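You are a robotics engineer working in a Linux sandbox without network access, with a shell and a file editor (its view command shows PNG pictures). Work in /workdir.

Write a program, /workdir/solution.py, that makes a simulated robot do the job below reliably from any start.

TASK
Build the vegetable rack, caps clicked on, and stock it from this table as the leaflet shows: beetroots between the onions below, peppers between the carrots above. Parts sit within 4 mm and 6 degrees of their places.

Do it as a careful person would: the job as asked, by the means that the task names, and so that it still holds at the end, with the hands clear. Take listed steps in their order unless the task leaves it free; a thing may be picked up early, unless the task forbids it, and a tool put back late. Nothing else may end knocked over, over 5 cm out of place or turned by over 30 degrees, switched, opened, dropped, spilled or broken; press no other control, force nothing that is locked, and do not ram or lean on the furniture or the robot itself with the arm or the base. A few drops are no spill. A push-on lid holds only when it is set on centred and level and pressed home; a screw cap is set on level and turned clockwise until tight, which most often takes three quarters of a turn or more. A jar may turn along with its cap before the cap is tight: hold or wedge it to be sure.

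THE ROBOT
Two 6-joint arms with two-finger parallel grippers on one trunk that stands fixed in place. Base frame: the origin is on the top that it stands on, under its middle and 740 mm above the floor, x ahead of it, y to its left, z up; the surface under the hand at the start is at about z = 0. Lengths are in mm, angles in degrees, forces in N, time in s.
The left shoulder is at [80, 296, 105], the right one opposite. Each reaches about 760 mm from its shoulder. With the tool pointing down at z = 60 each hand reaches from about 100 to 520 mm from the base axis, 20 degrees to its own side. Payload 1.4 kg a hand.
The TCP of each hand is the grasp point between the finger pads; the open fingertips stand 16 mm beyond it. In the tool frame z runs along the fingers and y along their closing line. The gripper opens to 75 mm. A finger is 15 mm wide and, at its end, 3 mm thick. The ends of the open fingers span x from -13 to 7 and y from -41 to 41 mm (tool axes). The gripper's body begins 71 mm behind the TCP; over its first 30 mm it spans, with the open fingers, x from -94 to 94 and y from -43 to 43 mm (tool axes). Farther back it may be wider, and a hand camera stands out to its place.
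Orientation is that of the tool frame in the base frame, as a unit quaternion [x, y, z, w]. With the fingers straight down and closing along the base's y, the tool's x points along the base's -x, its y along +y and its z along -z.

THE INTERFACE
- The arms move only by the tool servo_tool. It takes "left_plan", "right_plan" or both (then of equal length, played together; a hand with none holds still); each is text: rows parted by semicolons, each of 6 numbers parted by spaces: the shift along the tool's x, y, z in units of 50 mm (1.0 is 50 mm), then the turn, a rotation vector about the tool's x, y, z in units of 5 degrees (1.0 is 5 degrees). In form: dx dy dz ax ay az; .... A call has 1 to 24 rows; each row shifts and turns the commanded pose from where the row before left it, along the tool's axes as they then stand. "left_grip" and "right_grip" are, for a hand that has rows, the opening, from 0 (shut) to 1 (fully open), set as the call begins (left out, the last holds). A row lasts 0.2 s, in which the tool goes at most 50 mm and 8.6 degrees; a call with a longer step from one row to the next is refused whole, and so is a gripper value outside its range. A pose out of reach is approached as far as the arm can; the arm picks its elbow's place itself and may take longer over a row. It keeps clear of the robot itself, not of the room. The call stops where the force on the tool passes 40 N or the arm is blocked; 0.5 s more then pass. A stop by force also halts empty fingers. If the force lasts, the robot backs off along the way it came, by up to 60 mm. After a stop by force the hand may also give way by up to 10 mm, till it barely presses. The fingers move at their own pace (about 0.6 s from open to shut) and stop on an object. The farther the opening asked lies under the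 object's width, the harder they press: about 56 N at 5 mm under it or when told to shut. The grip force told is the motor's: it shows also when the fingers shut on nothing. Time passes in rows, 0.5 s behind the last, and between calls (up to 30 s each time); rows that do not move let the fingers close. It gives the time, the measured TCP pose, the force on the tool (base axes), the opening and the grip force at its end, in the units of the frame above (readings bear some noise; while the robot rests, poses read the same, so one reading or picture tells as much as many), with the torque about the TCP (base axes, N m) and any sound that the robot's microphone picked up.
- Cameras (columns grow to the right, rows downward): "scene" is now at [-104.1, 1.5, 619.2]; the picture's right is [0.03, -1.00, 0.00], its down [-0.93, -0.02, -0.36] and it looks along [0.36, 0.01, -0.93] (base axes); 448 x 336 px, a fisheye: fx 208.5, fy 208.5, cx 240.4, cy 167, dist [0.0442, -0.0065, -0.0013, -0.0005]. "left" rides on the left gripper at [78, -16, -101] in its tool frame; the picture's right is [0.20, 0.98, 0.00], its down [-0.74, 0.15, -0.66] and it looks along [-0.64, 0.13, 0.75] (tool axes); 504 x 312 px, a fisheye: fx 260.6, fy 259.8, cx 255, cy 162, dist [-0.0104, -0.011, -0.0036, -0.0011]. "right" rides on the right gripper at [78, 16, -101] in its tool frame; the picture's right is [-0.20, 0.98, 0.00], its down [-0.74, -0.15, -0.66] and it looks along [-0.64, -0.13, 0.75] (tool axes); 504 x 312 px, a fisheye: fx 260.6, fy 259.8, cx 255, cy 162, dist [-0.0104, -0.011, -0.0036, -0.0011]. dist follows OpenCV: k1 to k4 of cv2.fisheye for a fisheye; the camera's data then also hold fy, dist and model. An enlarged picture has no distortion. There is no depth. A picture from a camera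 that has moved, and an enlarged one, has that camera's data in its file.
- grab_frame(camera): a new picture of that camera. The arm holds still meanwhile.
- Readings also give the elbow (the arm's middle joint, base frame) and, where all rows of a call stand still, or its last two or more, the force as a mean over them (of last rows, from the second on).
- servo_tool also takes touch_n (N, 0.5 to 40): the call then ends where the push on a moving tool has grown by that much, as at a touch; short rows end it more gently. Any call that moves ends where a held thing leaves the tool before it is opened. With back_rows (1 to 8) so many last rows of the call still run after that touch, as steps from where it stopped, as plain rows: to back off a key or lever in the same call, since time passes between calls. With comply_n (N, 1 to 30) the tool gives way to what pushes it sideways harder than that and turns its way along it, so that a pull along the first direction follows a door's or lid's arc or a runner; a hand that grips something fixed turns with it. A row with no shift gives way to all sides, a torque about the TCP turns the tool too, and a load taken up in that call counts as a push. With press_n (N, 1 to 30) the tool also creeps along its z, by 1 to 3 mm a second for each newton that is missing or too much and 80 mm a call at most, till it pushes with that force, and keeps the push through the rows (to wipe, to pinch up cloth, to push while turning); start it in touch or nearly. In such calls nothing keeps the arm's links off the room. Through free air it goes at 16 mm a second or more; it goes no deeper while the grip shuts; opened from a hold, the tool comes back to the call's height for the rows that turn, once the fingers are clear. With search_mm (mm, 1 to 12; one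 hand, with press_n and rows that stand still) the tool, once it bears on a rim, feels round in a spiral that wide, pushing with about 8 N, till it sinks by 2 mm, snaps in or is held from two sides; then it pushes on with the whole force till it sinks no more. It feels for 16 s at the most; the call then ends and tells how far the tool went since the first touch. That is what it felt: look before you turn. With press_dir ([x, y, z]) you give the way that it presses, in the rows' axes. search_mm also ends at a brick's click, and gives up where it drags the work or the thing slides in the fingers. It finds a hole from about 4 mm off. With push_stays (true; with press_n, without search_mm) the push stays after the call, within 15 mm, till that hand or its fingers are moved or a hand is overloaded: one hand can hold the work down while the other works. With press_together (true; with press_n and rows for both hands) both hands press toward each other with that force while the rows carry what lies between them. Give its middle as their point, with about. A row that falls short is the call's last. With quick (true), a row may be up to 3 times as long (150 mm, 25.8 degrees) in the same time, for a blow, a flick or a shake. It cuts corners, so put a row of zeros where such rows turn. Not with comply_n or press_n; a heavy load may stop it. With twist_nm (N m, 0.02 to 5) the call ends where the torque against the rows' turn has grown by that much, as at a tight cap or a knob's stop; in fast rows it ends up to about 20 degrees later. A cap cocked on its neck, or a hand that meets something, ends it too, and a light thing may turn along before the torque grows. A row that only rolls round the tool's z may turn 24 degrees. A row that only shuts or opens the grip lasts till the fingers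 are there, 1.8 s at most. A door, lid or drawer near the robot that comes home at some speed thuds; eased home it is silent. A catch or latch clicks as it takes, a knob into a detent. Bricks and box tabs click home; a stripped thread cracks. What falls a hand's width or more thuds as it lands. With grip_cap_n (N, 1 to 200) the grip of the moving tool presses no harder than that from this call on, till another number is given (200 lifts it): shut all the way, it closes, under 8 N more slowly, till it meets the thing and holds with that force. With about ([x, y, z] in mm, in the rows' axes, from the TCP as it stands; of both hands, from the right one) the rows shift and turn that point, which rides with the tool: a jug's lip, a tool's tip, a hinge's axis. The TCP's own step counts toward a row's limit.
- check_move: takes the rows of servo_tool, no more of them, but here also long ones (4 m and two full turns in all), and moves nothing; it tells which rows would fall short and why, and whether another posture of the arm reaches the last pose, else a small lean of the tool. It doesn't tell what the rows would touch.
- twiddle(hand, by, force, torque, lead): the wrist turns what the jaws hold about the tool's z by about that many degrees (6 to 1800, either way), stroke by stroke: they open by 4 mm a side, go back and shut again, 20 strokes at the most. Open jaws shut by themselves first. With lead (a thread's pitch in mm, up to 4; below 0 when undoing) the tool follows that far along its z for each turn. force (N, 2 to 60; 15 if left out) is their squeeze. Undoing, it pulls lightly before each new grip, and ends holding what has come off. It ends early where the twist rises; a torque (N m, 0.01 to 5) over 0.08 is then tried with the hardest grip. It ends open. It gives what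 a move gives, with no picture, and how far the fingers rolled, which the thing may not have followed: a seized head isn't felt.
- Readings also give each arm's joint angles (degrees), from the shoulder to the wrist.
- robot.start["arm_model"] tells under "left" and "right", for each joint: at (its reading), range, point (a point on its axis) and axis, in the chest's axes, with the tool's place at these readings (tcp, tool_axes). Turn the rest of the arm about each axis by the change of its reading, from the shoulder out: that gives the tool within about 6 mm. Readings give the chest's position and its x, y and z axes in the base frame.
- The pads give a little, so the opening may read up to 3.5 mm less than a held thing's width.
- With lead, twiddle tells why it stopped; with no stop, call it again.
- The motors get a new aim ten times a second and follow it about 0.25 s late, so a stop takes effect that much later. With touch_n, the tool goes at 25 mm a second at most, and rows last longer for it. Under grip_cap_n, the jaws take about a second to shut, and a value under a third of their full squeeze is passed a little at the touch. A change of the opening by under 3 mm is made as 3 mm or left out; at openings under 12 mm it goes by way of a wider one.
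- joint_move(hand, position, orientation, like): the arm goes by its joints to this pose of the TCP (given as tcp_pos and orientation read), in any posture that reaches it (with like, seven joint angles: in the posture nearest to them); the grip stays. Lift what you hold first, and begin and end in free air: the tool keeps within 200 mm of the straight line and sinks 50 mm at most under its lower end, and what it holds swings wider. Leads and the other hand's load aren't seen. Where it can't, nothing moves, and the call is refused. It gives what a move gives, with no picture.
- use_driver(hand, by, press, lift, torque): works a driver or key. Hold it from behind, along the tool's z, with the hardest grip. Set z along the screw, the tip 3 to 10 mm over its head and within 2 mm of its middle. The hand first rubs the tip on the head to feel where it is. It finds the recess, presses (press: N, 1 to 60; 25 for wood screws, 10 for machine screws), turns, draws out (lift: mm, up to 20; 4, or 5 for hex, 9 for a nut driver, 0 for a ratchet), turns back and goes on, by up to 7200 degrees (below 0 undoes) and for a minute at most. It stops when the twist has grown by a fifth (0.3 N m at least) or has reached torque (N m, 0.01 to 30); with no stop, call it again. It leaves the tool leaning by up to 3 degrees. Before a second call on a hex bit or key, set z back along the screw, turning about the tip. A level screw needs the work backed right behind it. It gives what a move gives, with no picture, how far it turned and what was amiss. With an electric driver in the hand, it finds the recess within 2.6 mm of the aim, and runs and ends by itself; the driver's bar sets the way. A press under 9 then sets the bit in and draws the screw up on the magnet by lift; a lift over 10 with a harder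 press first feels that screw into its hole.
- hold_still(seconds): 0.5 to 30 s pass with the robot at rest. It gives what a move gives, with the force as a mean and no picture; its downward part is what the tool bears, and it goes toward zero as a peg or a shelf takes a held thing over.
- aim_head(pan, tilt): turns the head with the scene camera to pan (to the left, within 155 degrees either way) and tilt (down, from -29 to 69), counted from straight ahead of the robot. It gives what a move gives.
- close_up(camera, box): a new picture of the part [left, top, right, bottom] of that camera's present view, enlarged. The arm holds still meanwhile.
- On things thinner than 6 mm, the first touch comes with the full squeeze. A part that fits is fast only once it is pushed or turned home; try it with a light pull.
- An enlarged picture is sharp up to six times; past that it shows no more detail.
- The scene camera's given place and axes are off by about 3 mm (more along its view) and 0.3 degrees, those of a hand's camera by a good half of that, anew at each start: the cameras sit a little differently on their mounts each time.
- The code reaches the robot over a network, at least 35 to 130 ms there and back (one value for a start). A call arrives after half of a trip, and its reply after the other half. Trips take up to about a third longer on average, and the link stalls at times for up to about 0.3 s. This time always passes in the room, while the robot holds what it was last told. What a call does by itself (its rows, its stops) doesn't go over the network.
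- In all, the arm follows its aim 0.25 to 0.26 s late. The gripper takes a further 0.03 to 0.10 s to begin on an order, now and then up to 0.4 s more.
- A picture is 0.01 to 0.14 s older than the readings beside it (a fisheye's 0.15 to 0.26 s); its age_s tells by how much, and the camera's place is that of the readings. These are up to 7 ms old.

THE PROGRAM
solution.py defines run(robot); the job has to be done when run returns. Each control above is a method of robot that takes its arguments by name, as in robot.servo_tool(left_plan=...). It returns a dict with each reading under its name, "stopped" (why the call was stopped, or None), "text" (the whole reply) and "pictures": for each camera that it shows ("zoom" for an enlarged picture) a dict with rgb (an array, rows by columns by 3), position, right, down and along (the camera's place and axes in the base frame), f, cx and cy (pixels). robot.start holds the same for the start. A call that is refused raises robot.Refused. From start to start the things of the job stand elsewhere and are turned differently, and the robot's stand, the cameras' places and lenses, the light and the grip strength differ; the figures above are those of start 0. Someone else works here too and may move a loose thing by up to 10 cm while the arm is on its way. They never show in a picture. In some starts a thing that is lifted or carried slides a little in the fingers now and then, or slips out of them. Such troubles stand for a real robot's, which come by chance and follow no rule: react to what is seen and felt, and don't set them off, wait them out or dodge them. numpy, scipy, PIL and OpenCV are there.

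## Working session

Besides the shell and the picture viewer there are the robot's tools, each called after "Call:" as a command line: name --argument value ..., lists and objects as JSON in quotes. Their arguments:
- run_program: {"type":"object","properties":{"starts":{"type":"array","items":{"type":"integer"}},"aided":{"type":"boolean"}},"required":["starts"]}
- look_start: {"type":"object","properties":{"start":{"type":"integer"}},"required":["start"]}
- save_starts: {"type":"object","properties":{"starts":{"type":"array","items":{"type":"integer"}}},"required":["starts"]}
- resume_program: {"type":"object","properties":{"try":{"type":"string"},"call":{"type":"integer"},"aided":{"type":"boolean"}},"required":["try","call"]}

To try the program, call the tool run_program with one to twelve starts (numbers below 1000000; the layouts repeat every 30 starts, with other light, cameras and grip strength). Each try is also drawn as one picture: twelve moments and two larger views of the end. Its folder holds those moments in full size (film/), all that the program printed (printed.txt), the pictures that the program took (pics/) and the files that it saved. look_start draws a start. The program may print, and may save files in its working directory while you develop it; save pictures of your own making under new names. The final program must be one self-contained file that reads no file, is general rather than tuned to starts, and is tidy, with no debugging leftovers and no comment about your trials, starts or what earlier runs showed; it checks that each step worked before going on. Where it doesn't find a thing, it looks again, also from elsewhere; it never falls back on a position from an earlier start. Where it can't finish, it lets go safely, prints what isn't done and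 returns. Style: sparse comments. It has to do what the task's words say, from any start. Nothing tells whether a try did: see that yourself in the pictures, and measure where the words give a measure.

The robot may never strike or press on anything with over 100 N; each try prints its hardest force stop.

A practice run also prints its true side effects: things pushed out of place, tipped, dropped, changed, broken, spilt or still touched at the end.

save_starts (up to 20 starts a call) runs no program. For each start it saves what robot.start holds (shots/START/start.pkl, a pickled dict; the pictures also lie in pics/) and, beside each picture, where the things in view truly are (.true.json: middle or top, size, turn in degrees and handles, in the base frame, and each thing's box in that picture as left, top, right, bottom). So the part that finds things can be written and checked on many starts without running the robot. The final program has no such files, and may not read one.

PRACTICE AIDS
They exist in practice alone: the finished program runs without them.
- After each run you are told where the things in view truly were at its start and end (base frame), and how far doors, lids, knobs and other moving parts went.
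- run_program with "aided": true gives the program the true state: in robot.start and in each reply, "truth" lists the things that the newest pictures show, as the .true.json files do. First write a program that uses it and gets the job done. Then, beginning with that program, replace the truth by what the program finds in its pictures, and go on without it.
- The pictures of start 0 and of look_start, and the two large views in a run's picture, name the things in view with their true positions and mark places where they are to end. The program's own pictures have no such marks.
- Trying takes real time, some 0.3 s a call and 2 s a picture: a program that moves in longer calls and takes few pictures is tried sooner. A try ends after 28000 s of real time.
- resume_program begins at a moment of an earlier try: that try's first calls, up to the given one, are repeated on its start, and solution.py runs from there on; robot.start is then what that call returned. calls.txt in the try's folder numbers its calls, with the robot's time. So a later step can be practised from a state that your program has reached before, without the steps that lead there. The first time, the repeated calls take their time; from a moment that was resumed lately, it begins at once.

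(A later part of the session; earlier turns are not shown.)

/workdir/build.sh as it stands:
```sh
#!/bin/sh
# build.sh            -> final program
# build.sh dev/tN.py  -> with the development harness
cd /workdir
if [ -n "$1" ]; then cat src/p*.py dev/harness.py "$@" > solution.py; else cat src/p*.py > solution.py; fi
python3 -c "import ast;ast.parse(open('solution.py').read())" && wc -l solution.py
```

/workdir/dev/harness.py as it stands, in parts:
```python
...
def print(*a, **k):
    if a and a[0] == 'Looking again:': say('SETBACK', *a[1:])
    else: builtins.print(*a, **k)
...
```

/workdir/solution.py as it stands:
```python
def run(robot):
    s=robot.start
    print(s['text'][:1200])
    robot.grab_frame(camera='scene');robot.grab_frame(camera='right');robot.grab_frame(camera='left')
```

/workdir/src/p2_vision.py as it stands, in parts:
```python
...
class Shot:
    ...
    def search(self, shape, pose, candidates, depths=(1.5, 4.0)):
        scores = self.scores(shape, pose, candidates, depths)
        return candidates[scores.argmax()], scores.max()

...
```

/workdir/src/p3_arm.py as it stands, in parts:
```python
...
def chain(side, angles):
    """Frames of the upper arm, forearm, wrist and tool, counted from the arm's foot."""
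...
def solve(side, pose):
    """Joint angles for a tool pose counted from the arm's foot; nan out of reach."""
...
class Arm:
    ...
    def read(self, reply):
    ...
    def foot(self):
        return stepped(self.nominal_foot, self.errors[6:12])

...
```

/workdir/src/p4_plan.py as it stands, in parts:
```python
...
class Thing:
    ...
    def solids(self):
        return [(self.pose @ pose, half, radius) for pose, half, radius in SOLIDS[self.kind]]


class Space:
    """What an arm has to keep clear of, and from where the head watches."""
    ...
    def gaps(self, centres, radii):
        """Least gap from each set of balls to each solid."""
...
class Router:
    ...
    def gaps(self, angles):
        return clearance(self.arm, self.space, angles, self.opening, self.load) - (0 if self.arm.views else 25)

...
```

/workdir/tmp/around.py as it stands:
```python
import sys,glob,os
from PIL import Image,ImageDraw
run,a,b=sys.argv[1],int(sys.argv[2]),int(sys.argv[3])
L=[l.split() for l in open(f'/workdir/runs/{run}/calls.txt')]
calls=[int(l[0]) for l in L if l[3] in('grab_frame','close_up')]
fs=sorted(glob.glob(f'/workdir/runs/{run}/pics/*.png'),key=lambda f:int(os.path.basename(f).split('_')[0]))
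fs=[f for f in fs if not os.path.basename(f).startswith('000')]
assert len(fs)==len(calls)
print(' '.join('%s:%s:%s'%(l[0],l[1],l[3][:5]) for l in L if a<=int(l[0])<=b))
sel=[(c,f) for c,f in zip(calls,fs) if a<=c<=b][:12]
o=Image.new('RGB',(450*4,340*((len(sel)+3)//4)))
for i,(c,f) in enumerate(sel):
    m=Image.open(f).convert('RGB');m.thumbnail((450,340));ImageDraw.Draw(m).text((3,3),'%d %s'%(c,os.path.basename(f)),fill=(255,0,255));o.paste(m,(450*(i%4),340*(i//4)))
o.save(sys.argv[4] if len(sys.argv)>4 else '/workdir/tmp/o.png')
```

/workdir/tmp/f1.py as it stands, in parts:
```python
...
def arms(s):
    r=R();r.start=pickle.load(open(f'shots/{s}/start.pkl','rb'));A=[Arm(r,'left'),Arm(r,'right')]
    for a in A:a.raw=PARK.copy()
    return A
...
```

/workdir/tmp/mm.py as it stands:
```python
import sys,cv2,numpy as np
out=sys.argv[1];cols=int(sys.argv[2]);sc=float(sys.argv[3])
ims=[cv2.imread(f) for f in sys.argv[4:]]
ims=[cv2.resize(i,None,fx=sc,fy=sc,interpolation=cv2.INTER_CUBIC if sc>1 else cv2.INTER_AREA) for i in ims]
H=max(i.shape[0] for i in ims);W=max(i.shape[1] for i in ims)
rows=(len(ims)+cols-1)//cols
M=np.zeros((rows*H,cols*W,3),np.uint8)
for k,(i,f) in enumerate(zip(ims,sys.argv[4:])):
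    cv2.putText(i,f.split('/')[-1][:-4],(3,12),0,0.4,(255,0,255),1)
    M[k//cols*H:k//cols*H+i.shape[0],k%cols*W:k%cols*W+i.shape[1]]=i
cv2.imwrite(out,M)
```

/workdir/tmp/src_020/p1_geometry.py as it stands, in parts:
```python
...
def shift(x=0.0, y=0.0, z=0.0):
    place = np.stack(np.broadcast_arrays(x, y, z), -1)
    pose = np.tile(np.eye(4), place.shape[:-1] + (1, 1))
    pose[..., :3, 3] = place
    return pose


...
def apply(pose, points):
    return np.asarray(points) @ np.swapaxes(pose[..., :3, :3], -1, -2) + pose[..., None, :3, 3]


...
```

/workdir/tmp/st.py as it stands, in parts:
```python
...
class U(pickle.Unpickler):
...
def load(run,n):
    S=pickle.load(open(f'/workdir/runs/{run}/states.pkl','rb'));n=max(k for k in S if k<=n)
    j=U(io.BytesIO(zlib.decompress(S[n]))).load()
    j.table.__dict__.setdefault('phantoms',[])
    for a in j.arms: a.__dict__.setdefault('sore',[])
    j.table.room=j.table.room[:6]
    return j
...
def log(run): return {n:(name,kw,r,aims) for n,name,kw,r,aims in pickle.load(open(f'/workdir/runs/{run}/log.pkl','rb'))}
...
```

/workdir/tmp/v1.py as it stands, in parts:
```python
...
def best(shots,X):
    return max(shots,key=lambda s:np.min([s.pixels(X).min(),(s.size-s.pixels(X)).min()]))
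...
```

Call:
resume_program --try "032_start203" --call 645 --aided true

```text
start 203: the program ran to its end; ended at 991 s after 3 calls; force stops 0; side effects: none; picture: runs/033_start203/film.png
truly, at the start (base frame, mm): green basket middle [212.0, -5.0, 31.0], turned -173.0 degrees; yellow basket middle [254.0, 198.0, 31.0], turned 0.0 degrees; rack post middle [238.0, 376.0, 101.0], turned -92.0 degrees; rack post middle [298.0, 373.0, 101.0], turned -92.0 degrees; rack post middle [358.0, 371.0, 101.0], turned -92.0 degrees; rack post middle [417.0, 369.0, 101.0], turned -92.0 degrees; red onion middle [201.0, -323.0, 29.0], turned -80.0 degrees; red onion middle [315.0, -378.0, 29.0], turned 80.0 degrees; red onion middle [323.0, -462.0, 29.0], turned 120.0 degrees; red onion middle [405.0, -371.0, 29.0], turned -160.0 degrees; beetroot middle [214.0, -400.0, 27.0], turned -41.0 degrees; beetroot middle [399.0, -286.0, 27.0], turned 159.0 degrees; green pepper middle [226.0, -486.0, 42.0], turned -1.0 degrees; green pepper middle [301.0, -303.0, 42.0], turned 39.0 degrees; carrot middle [406.0, -57.0, 14.0], turned -97.0 degrees; carrot middle [478.0, -66.0, 14.0], turned 85.0 degrees
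truly, at the end (base frame, mm): green basket middle [212.0, -5.0, 31.0], turned -173.0 degrees; yellow basket middle [212.0, -5.0, 157.0], turned 6.0 degrees; rack post middle [332.0, 59.0, 107.0], turned -150.0 degrees; rack post middle [92.0, -69.0, 107.0], turned 151.0 degrees; rack post middle [343.0, -40.0, 107.0], turned -148.0 degrees; rack post middle [80.0, 30.0, 107.0], turned 179.0 degrees; red onion middle [143.0, -47.0, 29.0], turned 97.0 degrees; red onion middle [288.0, -30.0, 29.0], turned 117.0 degrees; red onion middle [135.0, 23.0, 29.0], turned 96.0 degrees; red onion middle [281.0, 37.0, 29.0], turned -114.0 degrees; beetroot middle [208.0, 29.0, 27.0], turned -55.0 degrees; green pepper middle [226.0, -486.0, 42.0], turned -1.0 degrees; green pepper middle [301.0, -303.0, 42.0], turned 39.0 degrees; carrot middle [406.0, -57.0, 14.0], turned -97.0 degrees; carrot middle [478.0, -66.0, 14.0], turned 85.0 degrees; post cap middle [80.0, 31.0, 200.0], turned -13.0 degrees
clock: 990.9
left_tcp_pos: [281.1, 207.0, 607.7]
left_orientation: [0.078, 0.45, -0.189, 0.869]
left_ft_force: [0.4, -0.8, 0.6]
left_moment: [0.03, 0.05, 0.02]
left_opening: 33.3
left_grasp_force: 0.1
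left_joint angles: [22.8, -38.6, 0.0, 92.8, 0.1, 90.5, 2.0]
left_elbow: [-73.0, 356.0, 310.9]
right_tcp_pos: [462.2, 75.0, 94.0]
right_orientation: [0.798, -0.545, -0.134, -0.219]
right_ft_force: [8.5, 8.1, 0.5]
right_moment: [0.52, -0.68, 0.03]
right_opening: 42.2
right_grasp_force: 0.0
right_joint angles: [40.7, 53.6, 0.0, 35.1, 69.7, 68.8, -66.6]
right_elbow: [236.0, -148.1, 262.1]
right joints allow a turn about the tool's z of: [20.0, -50.0]
the right forearm leant on something, up to 6 N
chest position: [-0.0, -0.1, 105.0]
chest axes: [[1.0, 0.0, 0.0], [0.0, 1.0, 0.0], [0.0, 0.0, 1.0]]
head pan, tilt: [-5.9, 56.1]
```

```bash
cd /workdir; ./build.sh; md5sum solution.py; ls runs/033_start203/pics; python3 tmp/mm.py tmp/o.png 3 1.3 $(ls runs/033_start203/pics/*.png | tail -3); grep -l "leant" runs/0[23]*/log.pkl 2>/dev/null; cat > tmp/leant.py <<'EOF'
import pickle,glob,sys,re
for f in sorted(glob.glob('runs/%s/log.pkl'%sys.argv[1])):
    for n,name,kw,r,aims in pickle.load(open(f,'rb')):
        for l in r.get('text','').split('\n'):
            if re.search('leant|lean|brush|touch|bump|knock',l): print(f.split('/')[1],n,l[:120],r['left_joint angles' if 'left' in l else 'right_joint angles'])
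EOF
python3 tmp/leant.py '0[23]*' | cut -c1-200 | tail -70
```

```text
2227 solution.py
6bcfea44f182bd049bfb063d5540c0f6  solution.py
697_scene.json
697_scene.png
698_right.json
698_right.png
699_left.json
699_left.png
runs/021_start23/log.pkl
runs/027_start13/log.pkl
021_start23 575 the right forearm leant on something, up to 6 N [41.6, 56.0, 0.0, 33.2, 59.9, 78.4, -42.3]
021_start23 576 the right forearm leant on something, up to 7 N [43.7, 41.5, 0.0, 32.0, 74.6, 87.8, -26.6]
027_start13 76 the right upper arm leant on something, up to 6 N [-9.1, -4.8, 0.0, 116.6, 71.5, 88.0, 67.1]
```

View /workdir/tmp/o.png

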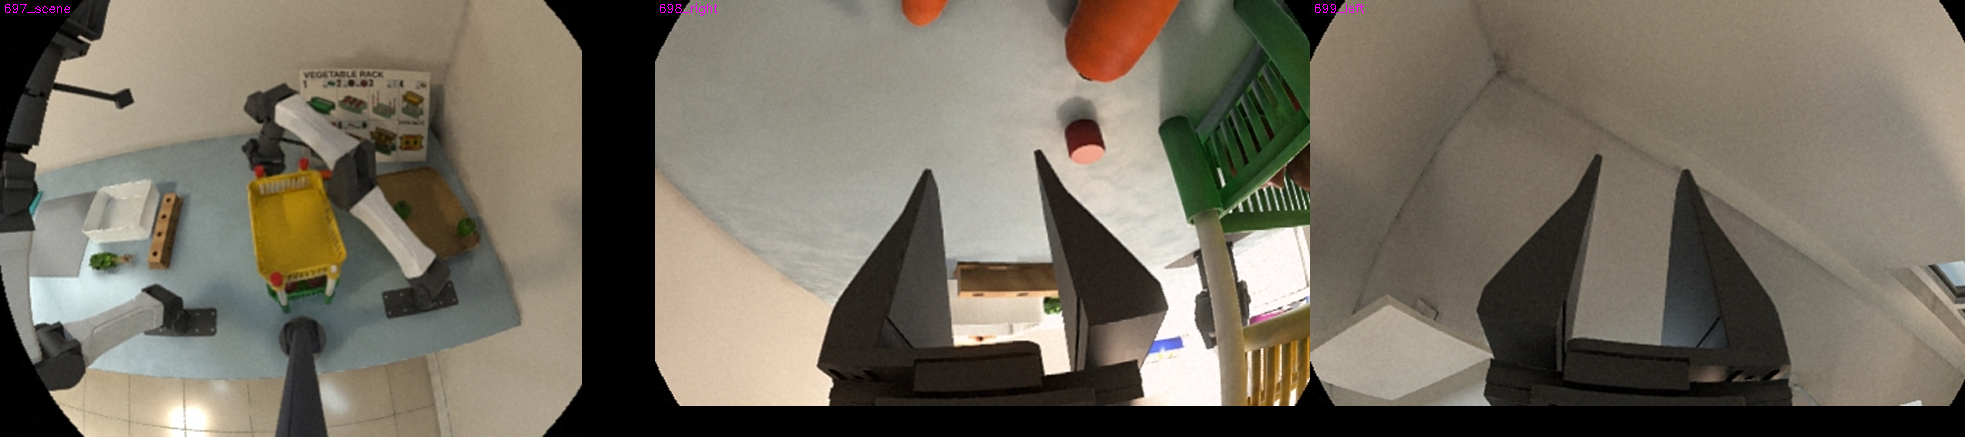

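```bash
cd /workdir; cat > tmp/t4.py <<'EOF'
exec(open('tmp/st.py').read())
caps=np.array([[343,-40,209],[332,59,209],[92,-69,203],[80,30,209]])
for a in ([40.7,53.6,35.1,69.7,68.8,-66.6],[41.6,56,33.2,59.9,78.4,-42.3]):
    F=[shift(60,-300)@f for f in chain(-1,np.array(a))]
    print('fore',apply(inv(F[1]),caps[:2]).tolist(),'upper',apply(inv(F[0]),caps[:1]), 'wrist',F[2][:3,3])
L=log('021_start23')
for n in range(570,579):
    name,kw,r,aims=L[n];print(n,name,r.get('right_joint angles'),r.get('right_ft_force'),r.get('stopped'),r.get('right_elbow'),'leant' in r.get('text',''), aims and solve(-1,inv(shift(60,-300))@aims[1]))
L=log('027_start13')
for n in range(72,79):
    name,kw,r,aims=L[n];print(n,name,r.get('right_joint angles'),r.get('right_ft_force'),r.get('stopped'),r.get('right_elbow'),'leant' in r.get('text',''))
EOF
python3 tmp/t4.py; grep -E "^\[5[5-7][0-9] " runs/021_start23/log.txt | grep -vE "fit|learn" | cut -c1-190 | tail -22;  grep -E "^\[(6[5-9]|7[0-9]) " runs/027_start13/log.txt | grep -vE "fit|learn" | cut -c1-190 | tail -8
```

```text
fore [[150.371844102782, 12.571079127388572, -56.088558922661235], [206.57563832669663, 94.79946085309047, -57.36400143728784]] upper [[132.4  12.6 354.8]] wrist [441.6  28.2 258.4]
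fore [[144.758457499803, 6.536385349033935, -45.6525202301431], [202.25576840318053, 87.87158464756322, -46.455386314158886]] upper [[117.5   6.5 360.1]] wrist [449.6  45.9 252.5]
570 servo_tool [46.1, 52.2, 0.0, 52.9, 45.6, 76.8, -31.2] [6.6, 5.7, 1.8] None [218.2, -135.2, 266.9] False [ 46.5  52.   53.1  45.5  76.8 -30.8]
571 servo_tool [46.2, 51.8, 0.0, 53.5, 45.9, 76.6, -31.2] [-2.7, -2.0, -0.7] None [217.1, -136.1, 268.0] False [ 46.2  51.   54.1  45.5  77.1 -31.2]
572 servo_tool [46.2, 51.8, 0.0, 53.4, 45.9, 76.6, -31.2] [-0.2, -0.4, 0.4] None [217.1, -136.1, 268.0] False [ 46.5  50.6  54.5  45.7  76.2 -31.2]
573 servo_tool [46.2, 51.8, 0.0, 53.4, 45.9, 76.6, -31.2] [-0.3, -0.8, 0.2] None [217.1, -136.1, 268.0] False [ 46.5  50.6  54.5  45.7  76.2 -31.2]
574 servo_tool [46.2, 52.9, 0.0, 41.7, 55.8, 76.7, -31.1] [-10.8, -12.2, -3.9] None [219.9, -132.9, 264.2] False [ 46.5  50.6  54.5  45.7  76.2 -31.2]
575 servo_tool [41.6, 56.0, 0.0, 33.2, 59.9, 78.4, -42.3] [-13.1, -11.2, -5.0] None [238.9, -141.1, 253.0] True [ 46.2  53.   42.3  56.1  76.6 -31.2]
576 servo_tool [43.7, 41.5, 0.0, 32.0, 74.6, 87.8, -26.6] [8.0, 6.2, 5.5] None [201.1, -165.1, 303.1] True [ 41.7  57.2  32.1  61.1  79.2 -42.7]
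577 servo_tool [73.5, 12.1, 0.0, 54.3, 58.7, 90.2, -11.8] [1.4, 4.1, 4.6] None [80.8, -227.9, 363.0] False [ 44.   39.9  32.6  74.4  88.2 -26.2]
578 servo_tool [89.6, 5.5, 0.0, 73.8, 67.9, 87.4, -6.2] [1.1, 3.0, 2.5] None [60.1, -255.0, 368.0] False [ 73.9  11.7  53.5  59.2  90.2 -11.3]
72 servo_tool [-3.5, 14.0, 0.0, 106.8, 67.1, 88.0, 85.4] [0.1, 1.4, 2.4] None [144.0, -305.0, 361.1] False
73 servo_tool [-3.5, 14.0, 0.0, 107.0, 67.0, 88.0, 85.1] [0.6, -0.1, 2.4] None [144.0, -305.0, 361.1] False
74 servo_tool [-3.6, 14.0, 0.0, 107.0, 67.0, 88.0, 85.1] [1.0, -0.4, 2.6] None [144.0, -305.0, 361.1] False
75 servo_tool [-3.3, 12.6, 0.0, 100.0, 75.6, 87.9, 85.4] [0.5, -0.3, -4.0] None [136.9, -304.0, 362.9] False
76 servo_tool [-9.1, -4.8, 0.0, 116.6, 71.5, 88.0, 67.1] [7.6, 1.6, 0.6] None [58.0, -300.1, 367.9] True
77 grab_frame None None None None False
78 close_up None None None None False
[552 808s] LOWERED True [ 0.   0.3  4.5  0.1 -0.   0.1]
[553 810s]    lean 5 err [-0.7 -0.1  2.3  0.6  0.4  0. ] F [0.1 0.5 8.4] clicks 0
[554 811s]    lean 10 err [-1.7 -0.3  1.8  0.5  0.7  0. ] F [ 0.6  0.5 12. ] clicks 0
[555 812s] TEXT heard: snap
[555 812s]    lean 15 err [-3.4 -0.7 -0.1 -0.1  1.   0.2] F [ 0.1  0.5 16.7] clicks 0
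[556 813s]    lean 20 err [-3.8 -2.8 -3.6 -0.8  1.4  0.1] F [ 0.4  1.1 20.7] clicks 0
[557 815s]    lean 25 err [-5.1 -3.3 -4.4 -1.1  1.8  0.3] F [ 0.1 -2.7 20.3] clicks 0
[558 816s]    lean 30 err [-6.4 -3.5 -4.5 -1.2  2.1  0.3] F [ 0.4  1.  26.7] clicks 0
[559 820s]    lean 0 err [-0.1  0.3  1.8  0.8  0.2 -0.1] F [-2.  -1.2  2.6] clicks 0
[561 822s]    fingers 33.0 -> 33.5 0.0
[562 825s]    slide z270 err [ 1.8  0.8 -0.4  0.1 -0.2 -0.5] F [-1.2 -1.6 -4.2] open 33.5
[563 825s] SNAP 563
[563 825s] TAKE right cap (439.7 96.3 0.0 h0.0 t0.0) -> (77.2 29.8 188.9 h96.5 t0.2) slot cost 2.9 7.4 pitch 65 65 [ 47  52  54  53  77 -31] [91  3 83 70 88 -5]
[563 825s]    route right 3 1.4s
[567 835s]    recheck cap (438.1 98.2 -0.1 h0.0 t0.1) None
[568 837s]    slide z40 err [ 0.   0.4 -1.7  0.  -0.1 -0.1] F [-8.  -8.8 -1.9] open 42.5
[569 839s]    slide z20 err [ 2.5  2.2  1.7  0.3 -0.2  0. ] F [ 0.7 -0.9  0.6] open 42.5
[571 842s]    settle err [-0.3 -0.5 -2.  -0.2  0.3 -0. ] F [-2.7 -2.  -0.7]
[573 844s]    fingers 0 -> 21.5 51.9
[574 846s]    slide z58 err [ 2.3  2.   2.9  0.5 -0.5 -0.1] F [-10.8 -12.2  -3.9] open 21.5 part [2.5 2.1 3. ]
[574 846s] SNAP 574
[574 846s]    route right 4 1.3s
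[71 124s]    slide z73 err [-0.4  1.   0.6  0.1  0.2  0. ] F [0.5 0.1 2. ] open 33.6
[72 126s]    slide z50 err [ 0.2  0.7 -0.2  0.1 -0.  -0.1] F [0.1 1.4 2.4] open 33.6
[72 126s]    settle err [ 0.2  0.7 -0.2  0.1 -0.  -0.1] F [0.1 1.4 2.4]
[74 128s]    fingers 0 -> 3.0 59.8
[75 130s]    slide z89 err [ 1.1  1.3 -2.5  0.1  0.2 -0. ] F [ 0.5 -0.3 -4. ] open 2.9 part [ 0.9  1.4 -2.2]
[75 130s]    route right 1 0.1s gaps [  37.4 -125.8]
[78 133s]    gauge (208.6 -309.4 38.4 h102.5 t5.5) grip moved [ 2.4  2.  -0.5  0.1 -0.7 -0.3] TRUE ([210.0, -310.0, 69.0], array([ 4.3,  0. , -0.3]), -78.0, 5) (array([ 4.4,  0.2, -0. ]),)
[79 135s]    slide z63 err [16.8  0.1  6.2 -0.2 -4.1 -1.8] F [2.8 2.3 4.6] open 3.0 part [19.9  2.2  1.1]
```

```bash
cd /workdir; cat > tmp/t5.py <<'EOF'
exec(open('tmp/st.py').read())
import os
res=[]
for f in sorted(glob.glob('runs/028_*/log.pkl')+glob.glob('runs/03[01]_*/log.pkl')+glob.glob('runs/026_*/log.pkl')+['runs/021_start23/log.pkl']):
    run=f.split('/')[1]
    try: S=pickle.load(open(f'runs/{run}/states.pkl','rb'))
    except Exception: continue
    L=log(run);cur=None;best=(1e9,)
    for n,(name,kw,r,aims) in L.items():
        if name!='servo_tool' or n<100: continue
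        k=max(k for k in S if k<=n)
        if k!=cur:
            cur=k;j=U(io.BytesIO(zlib.decompress(S[k]))).load();T=j.table
            th=[t for t in T.things if t.kind in('cap','post','yellow') and t.base]
            sp=Space([p for t in th for p in t.solids()]) if th else None
        if sp is None: continue
        arm=j.arms['right_plan' in kw];raw=np.delete(r[arm.name+'_joint angles'],2);a=raw+sag(raw,arm.errors)
        F=[arm.foot@x for x in chain(arm.side,a)];c=np.linspace(F[1][:3,3],F[2][:3,3],30)[3:26]
        g=sp.gaps(c[None],np.zeros(len(c))).min()
        if g<best[0]: best=(round(float(g),1),run,n,np.round(raw).tolist(),'leant' in r['text'])
    res.append(best)
for b in sorted(res)[:14]: print(b)
EOF
python3 tmp/t5.py; python3 tmp/around.py 032_start210 508 533 tmp/o.png
```

```text
(10.4, '026_start143', 777, [44.0, 40.0, 76.0, 41.0, 59.0, -61.0], False)
(14.5, '021_start23', 570, [46.0, 52.0, 53.0, 46.0, 77.0, -31.0], False)
(18.5, '028_start135', 590, [-20.0, 22.0, 103.0, 58.0, 59.0, -101.0], False)
(19.5, '031_start158', 698, [-21.0, 12.0, 117.0, 31.0, 67.0, -51.0], False)
(21.0, '026_start130', 653, [14.0, 23.0, 106.0, 28.0, 113.0, 39.0], False)
(21.2, '026_start146', 622, [-22.0, 13.0, 116.0, 30.0, 67.0, -49.0], False)
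(22.1, '028_start133', 645, [29.0, 23.0, 102.0, 36.0, 110.0, 44.0], False)
(24.7, '031_start154', 882, [12.0, 23.0, 104.0, 22.0, 110.0, 28.0], False)
(25.0, '028_start123', 678, [43.0, 48.0, 62.0, 46.0, 70.0, -28.0], False)
(26.9, '028_start124', 526, [21.0, 22.0, 103.0, 45.0, 120.0, 70.0], False)
(26.9, '031_start160', 643, [11.0, 23.0, 104.0, 29.0, 105.0, 29.0], False)
(27.9, '028_start144', 948, [16.0, 12.0, 119.0, 18.0, 65.0, -35.0], False)
(28.0, '026_start126', 616, [45.0, 45.0, 66.0, 56.0, 64.0, -60.0], False)
(28.2, '031_start164', 1007, [4.0, 19.0, 108.0, 41.0, 100.0, 104.0], False)
508:739.0:servo 509:740.0:servo 510:740.8:servo 511:743.0:servo 512:746.0:servo 513:750.2:servo 514:753.6:servo 515:753.6:close 516:753.8:grab_ 517:753.9:grab_ 518:754.1:close 519:755.8:servo 520:757.0:servo 521:758.2:servo 522:759.3:servo 523:760.7:servo 524:760.7:grab_ 525:761.0:close 526:762.3:servo 527:763.4:servo 528:765.1:servo 529:766.2:servo 530:767.0:joint 531:771.5:servo 532:776.2:servo 533:776.3:grab_
```

View /workdir/tmp/o.png

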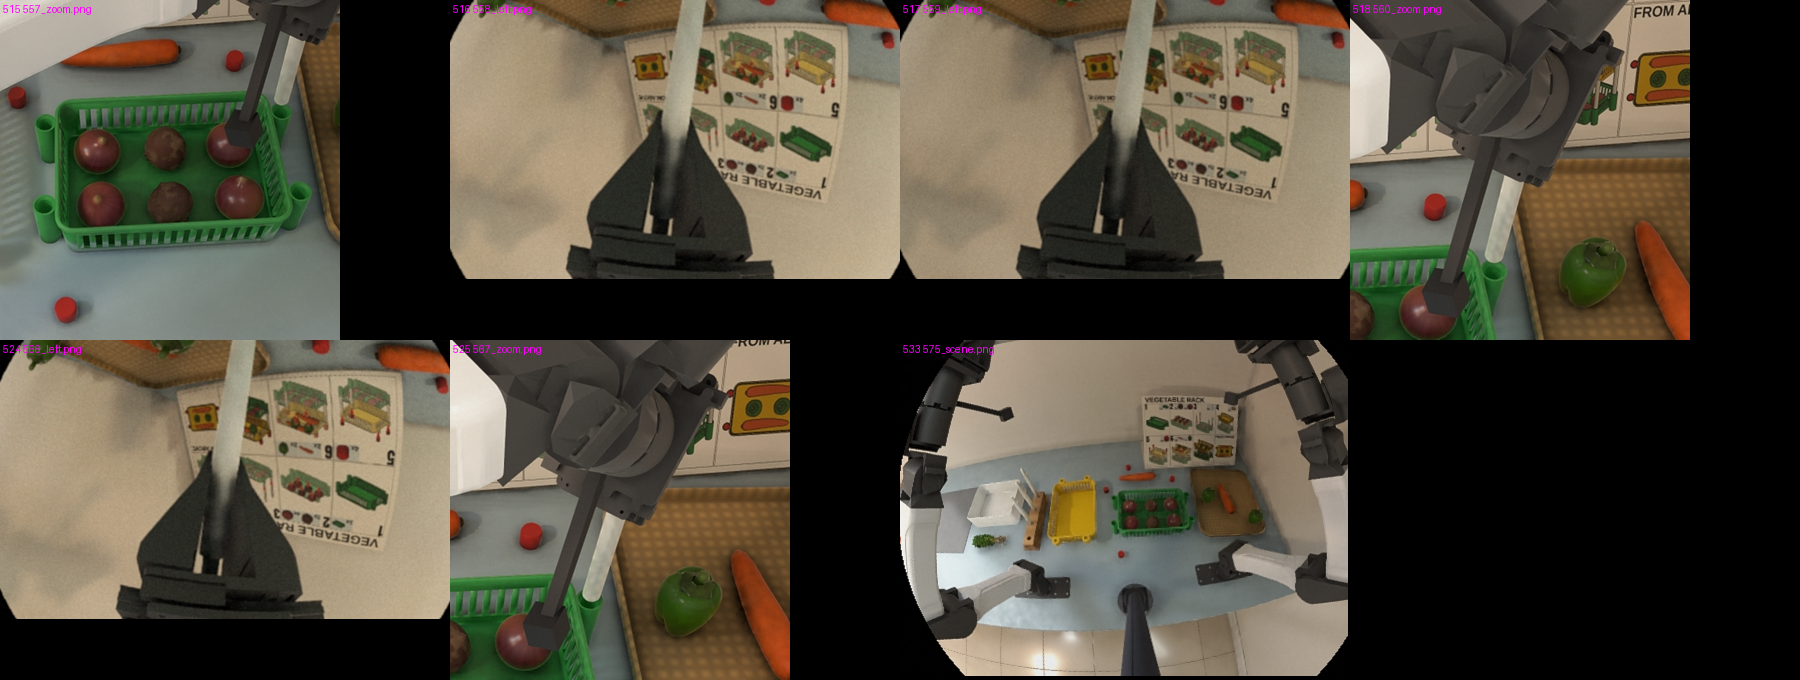

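```bash
cd /workdir && md5sum solution.py && wc -l solution.py && grep -n "open(\|pickle\|truth\|imwrite\|\.save(" solution.py | head; python3 -c "import ast;ast.parse(open('solution.py').read());print('ok')"; grep -n "#" solution.py | head -80
```

```text
6bcfea44f182bd049bfb063d5540c0f6  solution.py
2227 solution.py
ok
23:# ---------------------------------------------------------------- geometry
115:# ------------------------------------------------------------------ shapes
201:# A carrot's sections: place along it, the middle's offsets downward and sideways, radius.
237:# ------------------------------------------------------------------ vision
239:# Limits (from 0 to 1, from 1 to 0) on magenta = log(rb / gg) and warmth = log(r / b) / 2.
253:FAINT = ("white", "ruddy")  # Edges of these colours are told by contrast.
431:            # All edges may seem a little too far out, more so at one end: three more unknowns.
482:# How each loose thing may rest: its pose over the surface, and the height at which it looks widest.
527:# -------------------------------------------------------------------- arms
537:# An arm's errors: joint offsets, a step of its foot, a step of its camera, sag per N m in three joints.
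551:# The robot as groups of balls (x, y, z, radius). A finger's y counts from its pad.
630:        # The fingertips are read nearly right as they start, so the errors must offset each other there.
653:    # The model
728:    # Moving
856:# ---------------------------------------------------------------- planning
1191:# Points of the fitted parts that the head should see as they go home.
1250:# ------------------------------------------------------------------- table
1260:# The leaflet, step by step: what goes where in which basket.
1272:LIMITS = (0.55, 0.58, 0.64, 0.7, 0.78, 0.85, 1.0, np.inf)  # The misfit that is let pass after so many corrections.
1292:    off += 0.4 * (thing.kind == "onion")  # An onion leans, so its outline tells its middle less well.
1407:    # Pictures
1458:    # The survey
1650:# --------------------------------------------------------------------- job
1652:# Parts that are fitted: how far above its seat each engages, and the depths that it is lowered by.
1658:# How far a thing may sit off its planned place in the fingers, along and about the tool's axes.
1666:SHORTFALLS = (0, 12, 20, 28, 38)  # A carrot may be laid this far short of its place and pushed the rest.
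1667:EASY, FAIR = 9.0, 11.0  # Costs of transfers.
1693:    # Getting about
1734:    # Looking with the hands
1810:    # Choosing
1932:    # Taking
1975:    # Placing
2025:                # A part that is well engaged would pull the rack along if it were lifted.
2126:        # A finger that has no room beside the thing shoves it a little as it goes in.
2164:    # The whole job
```

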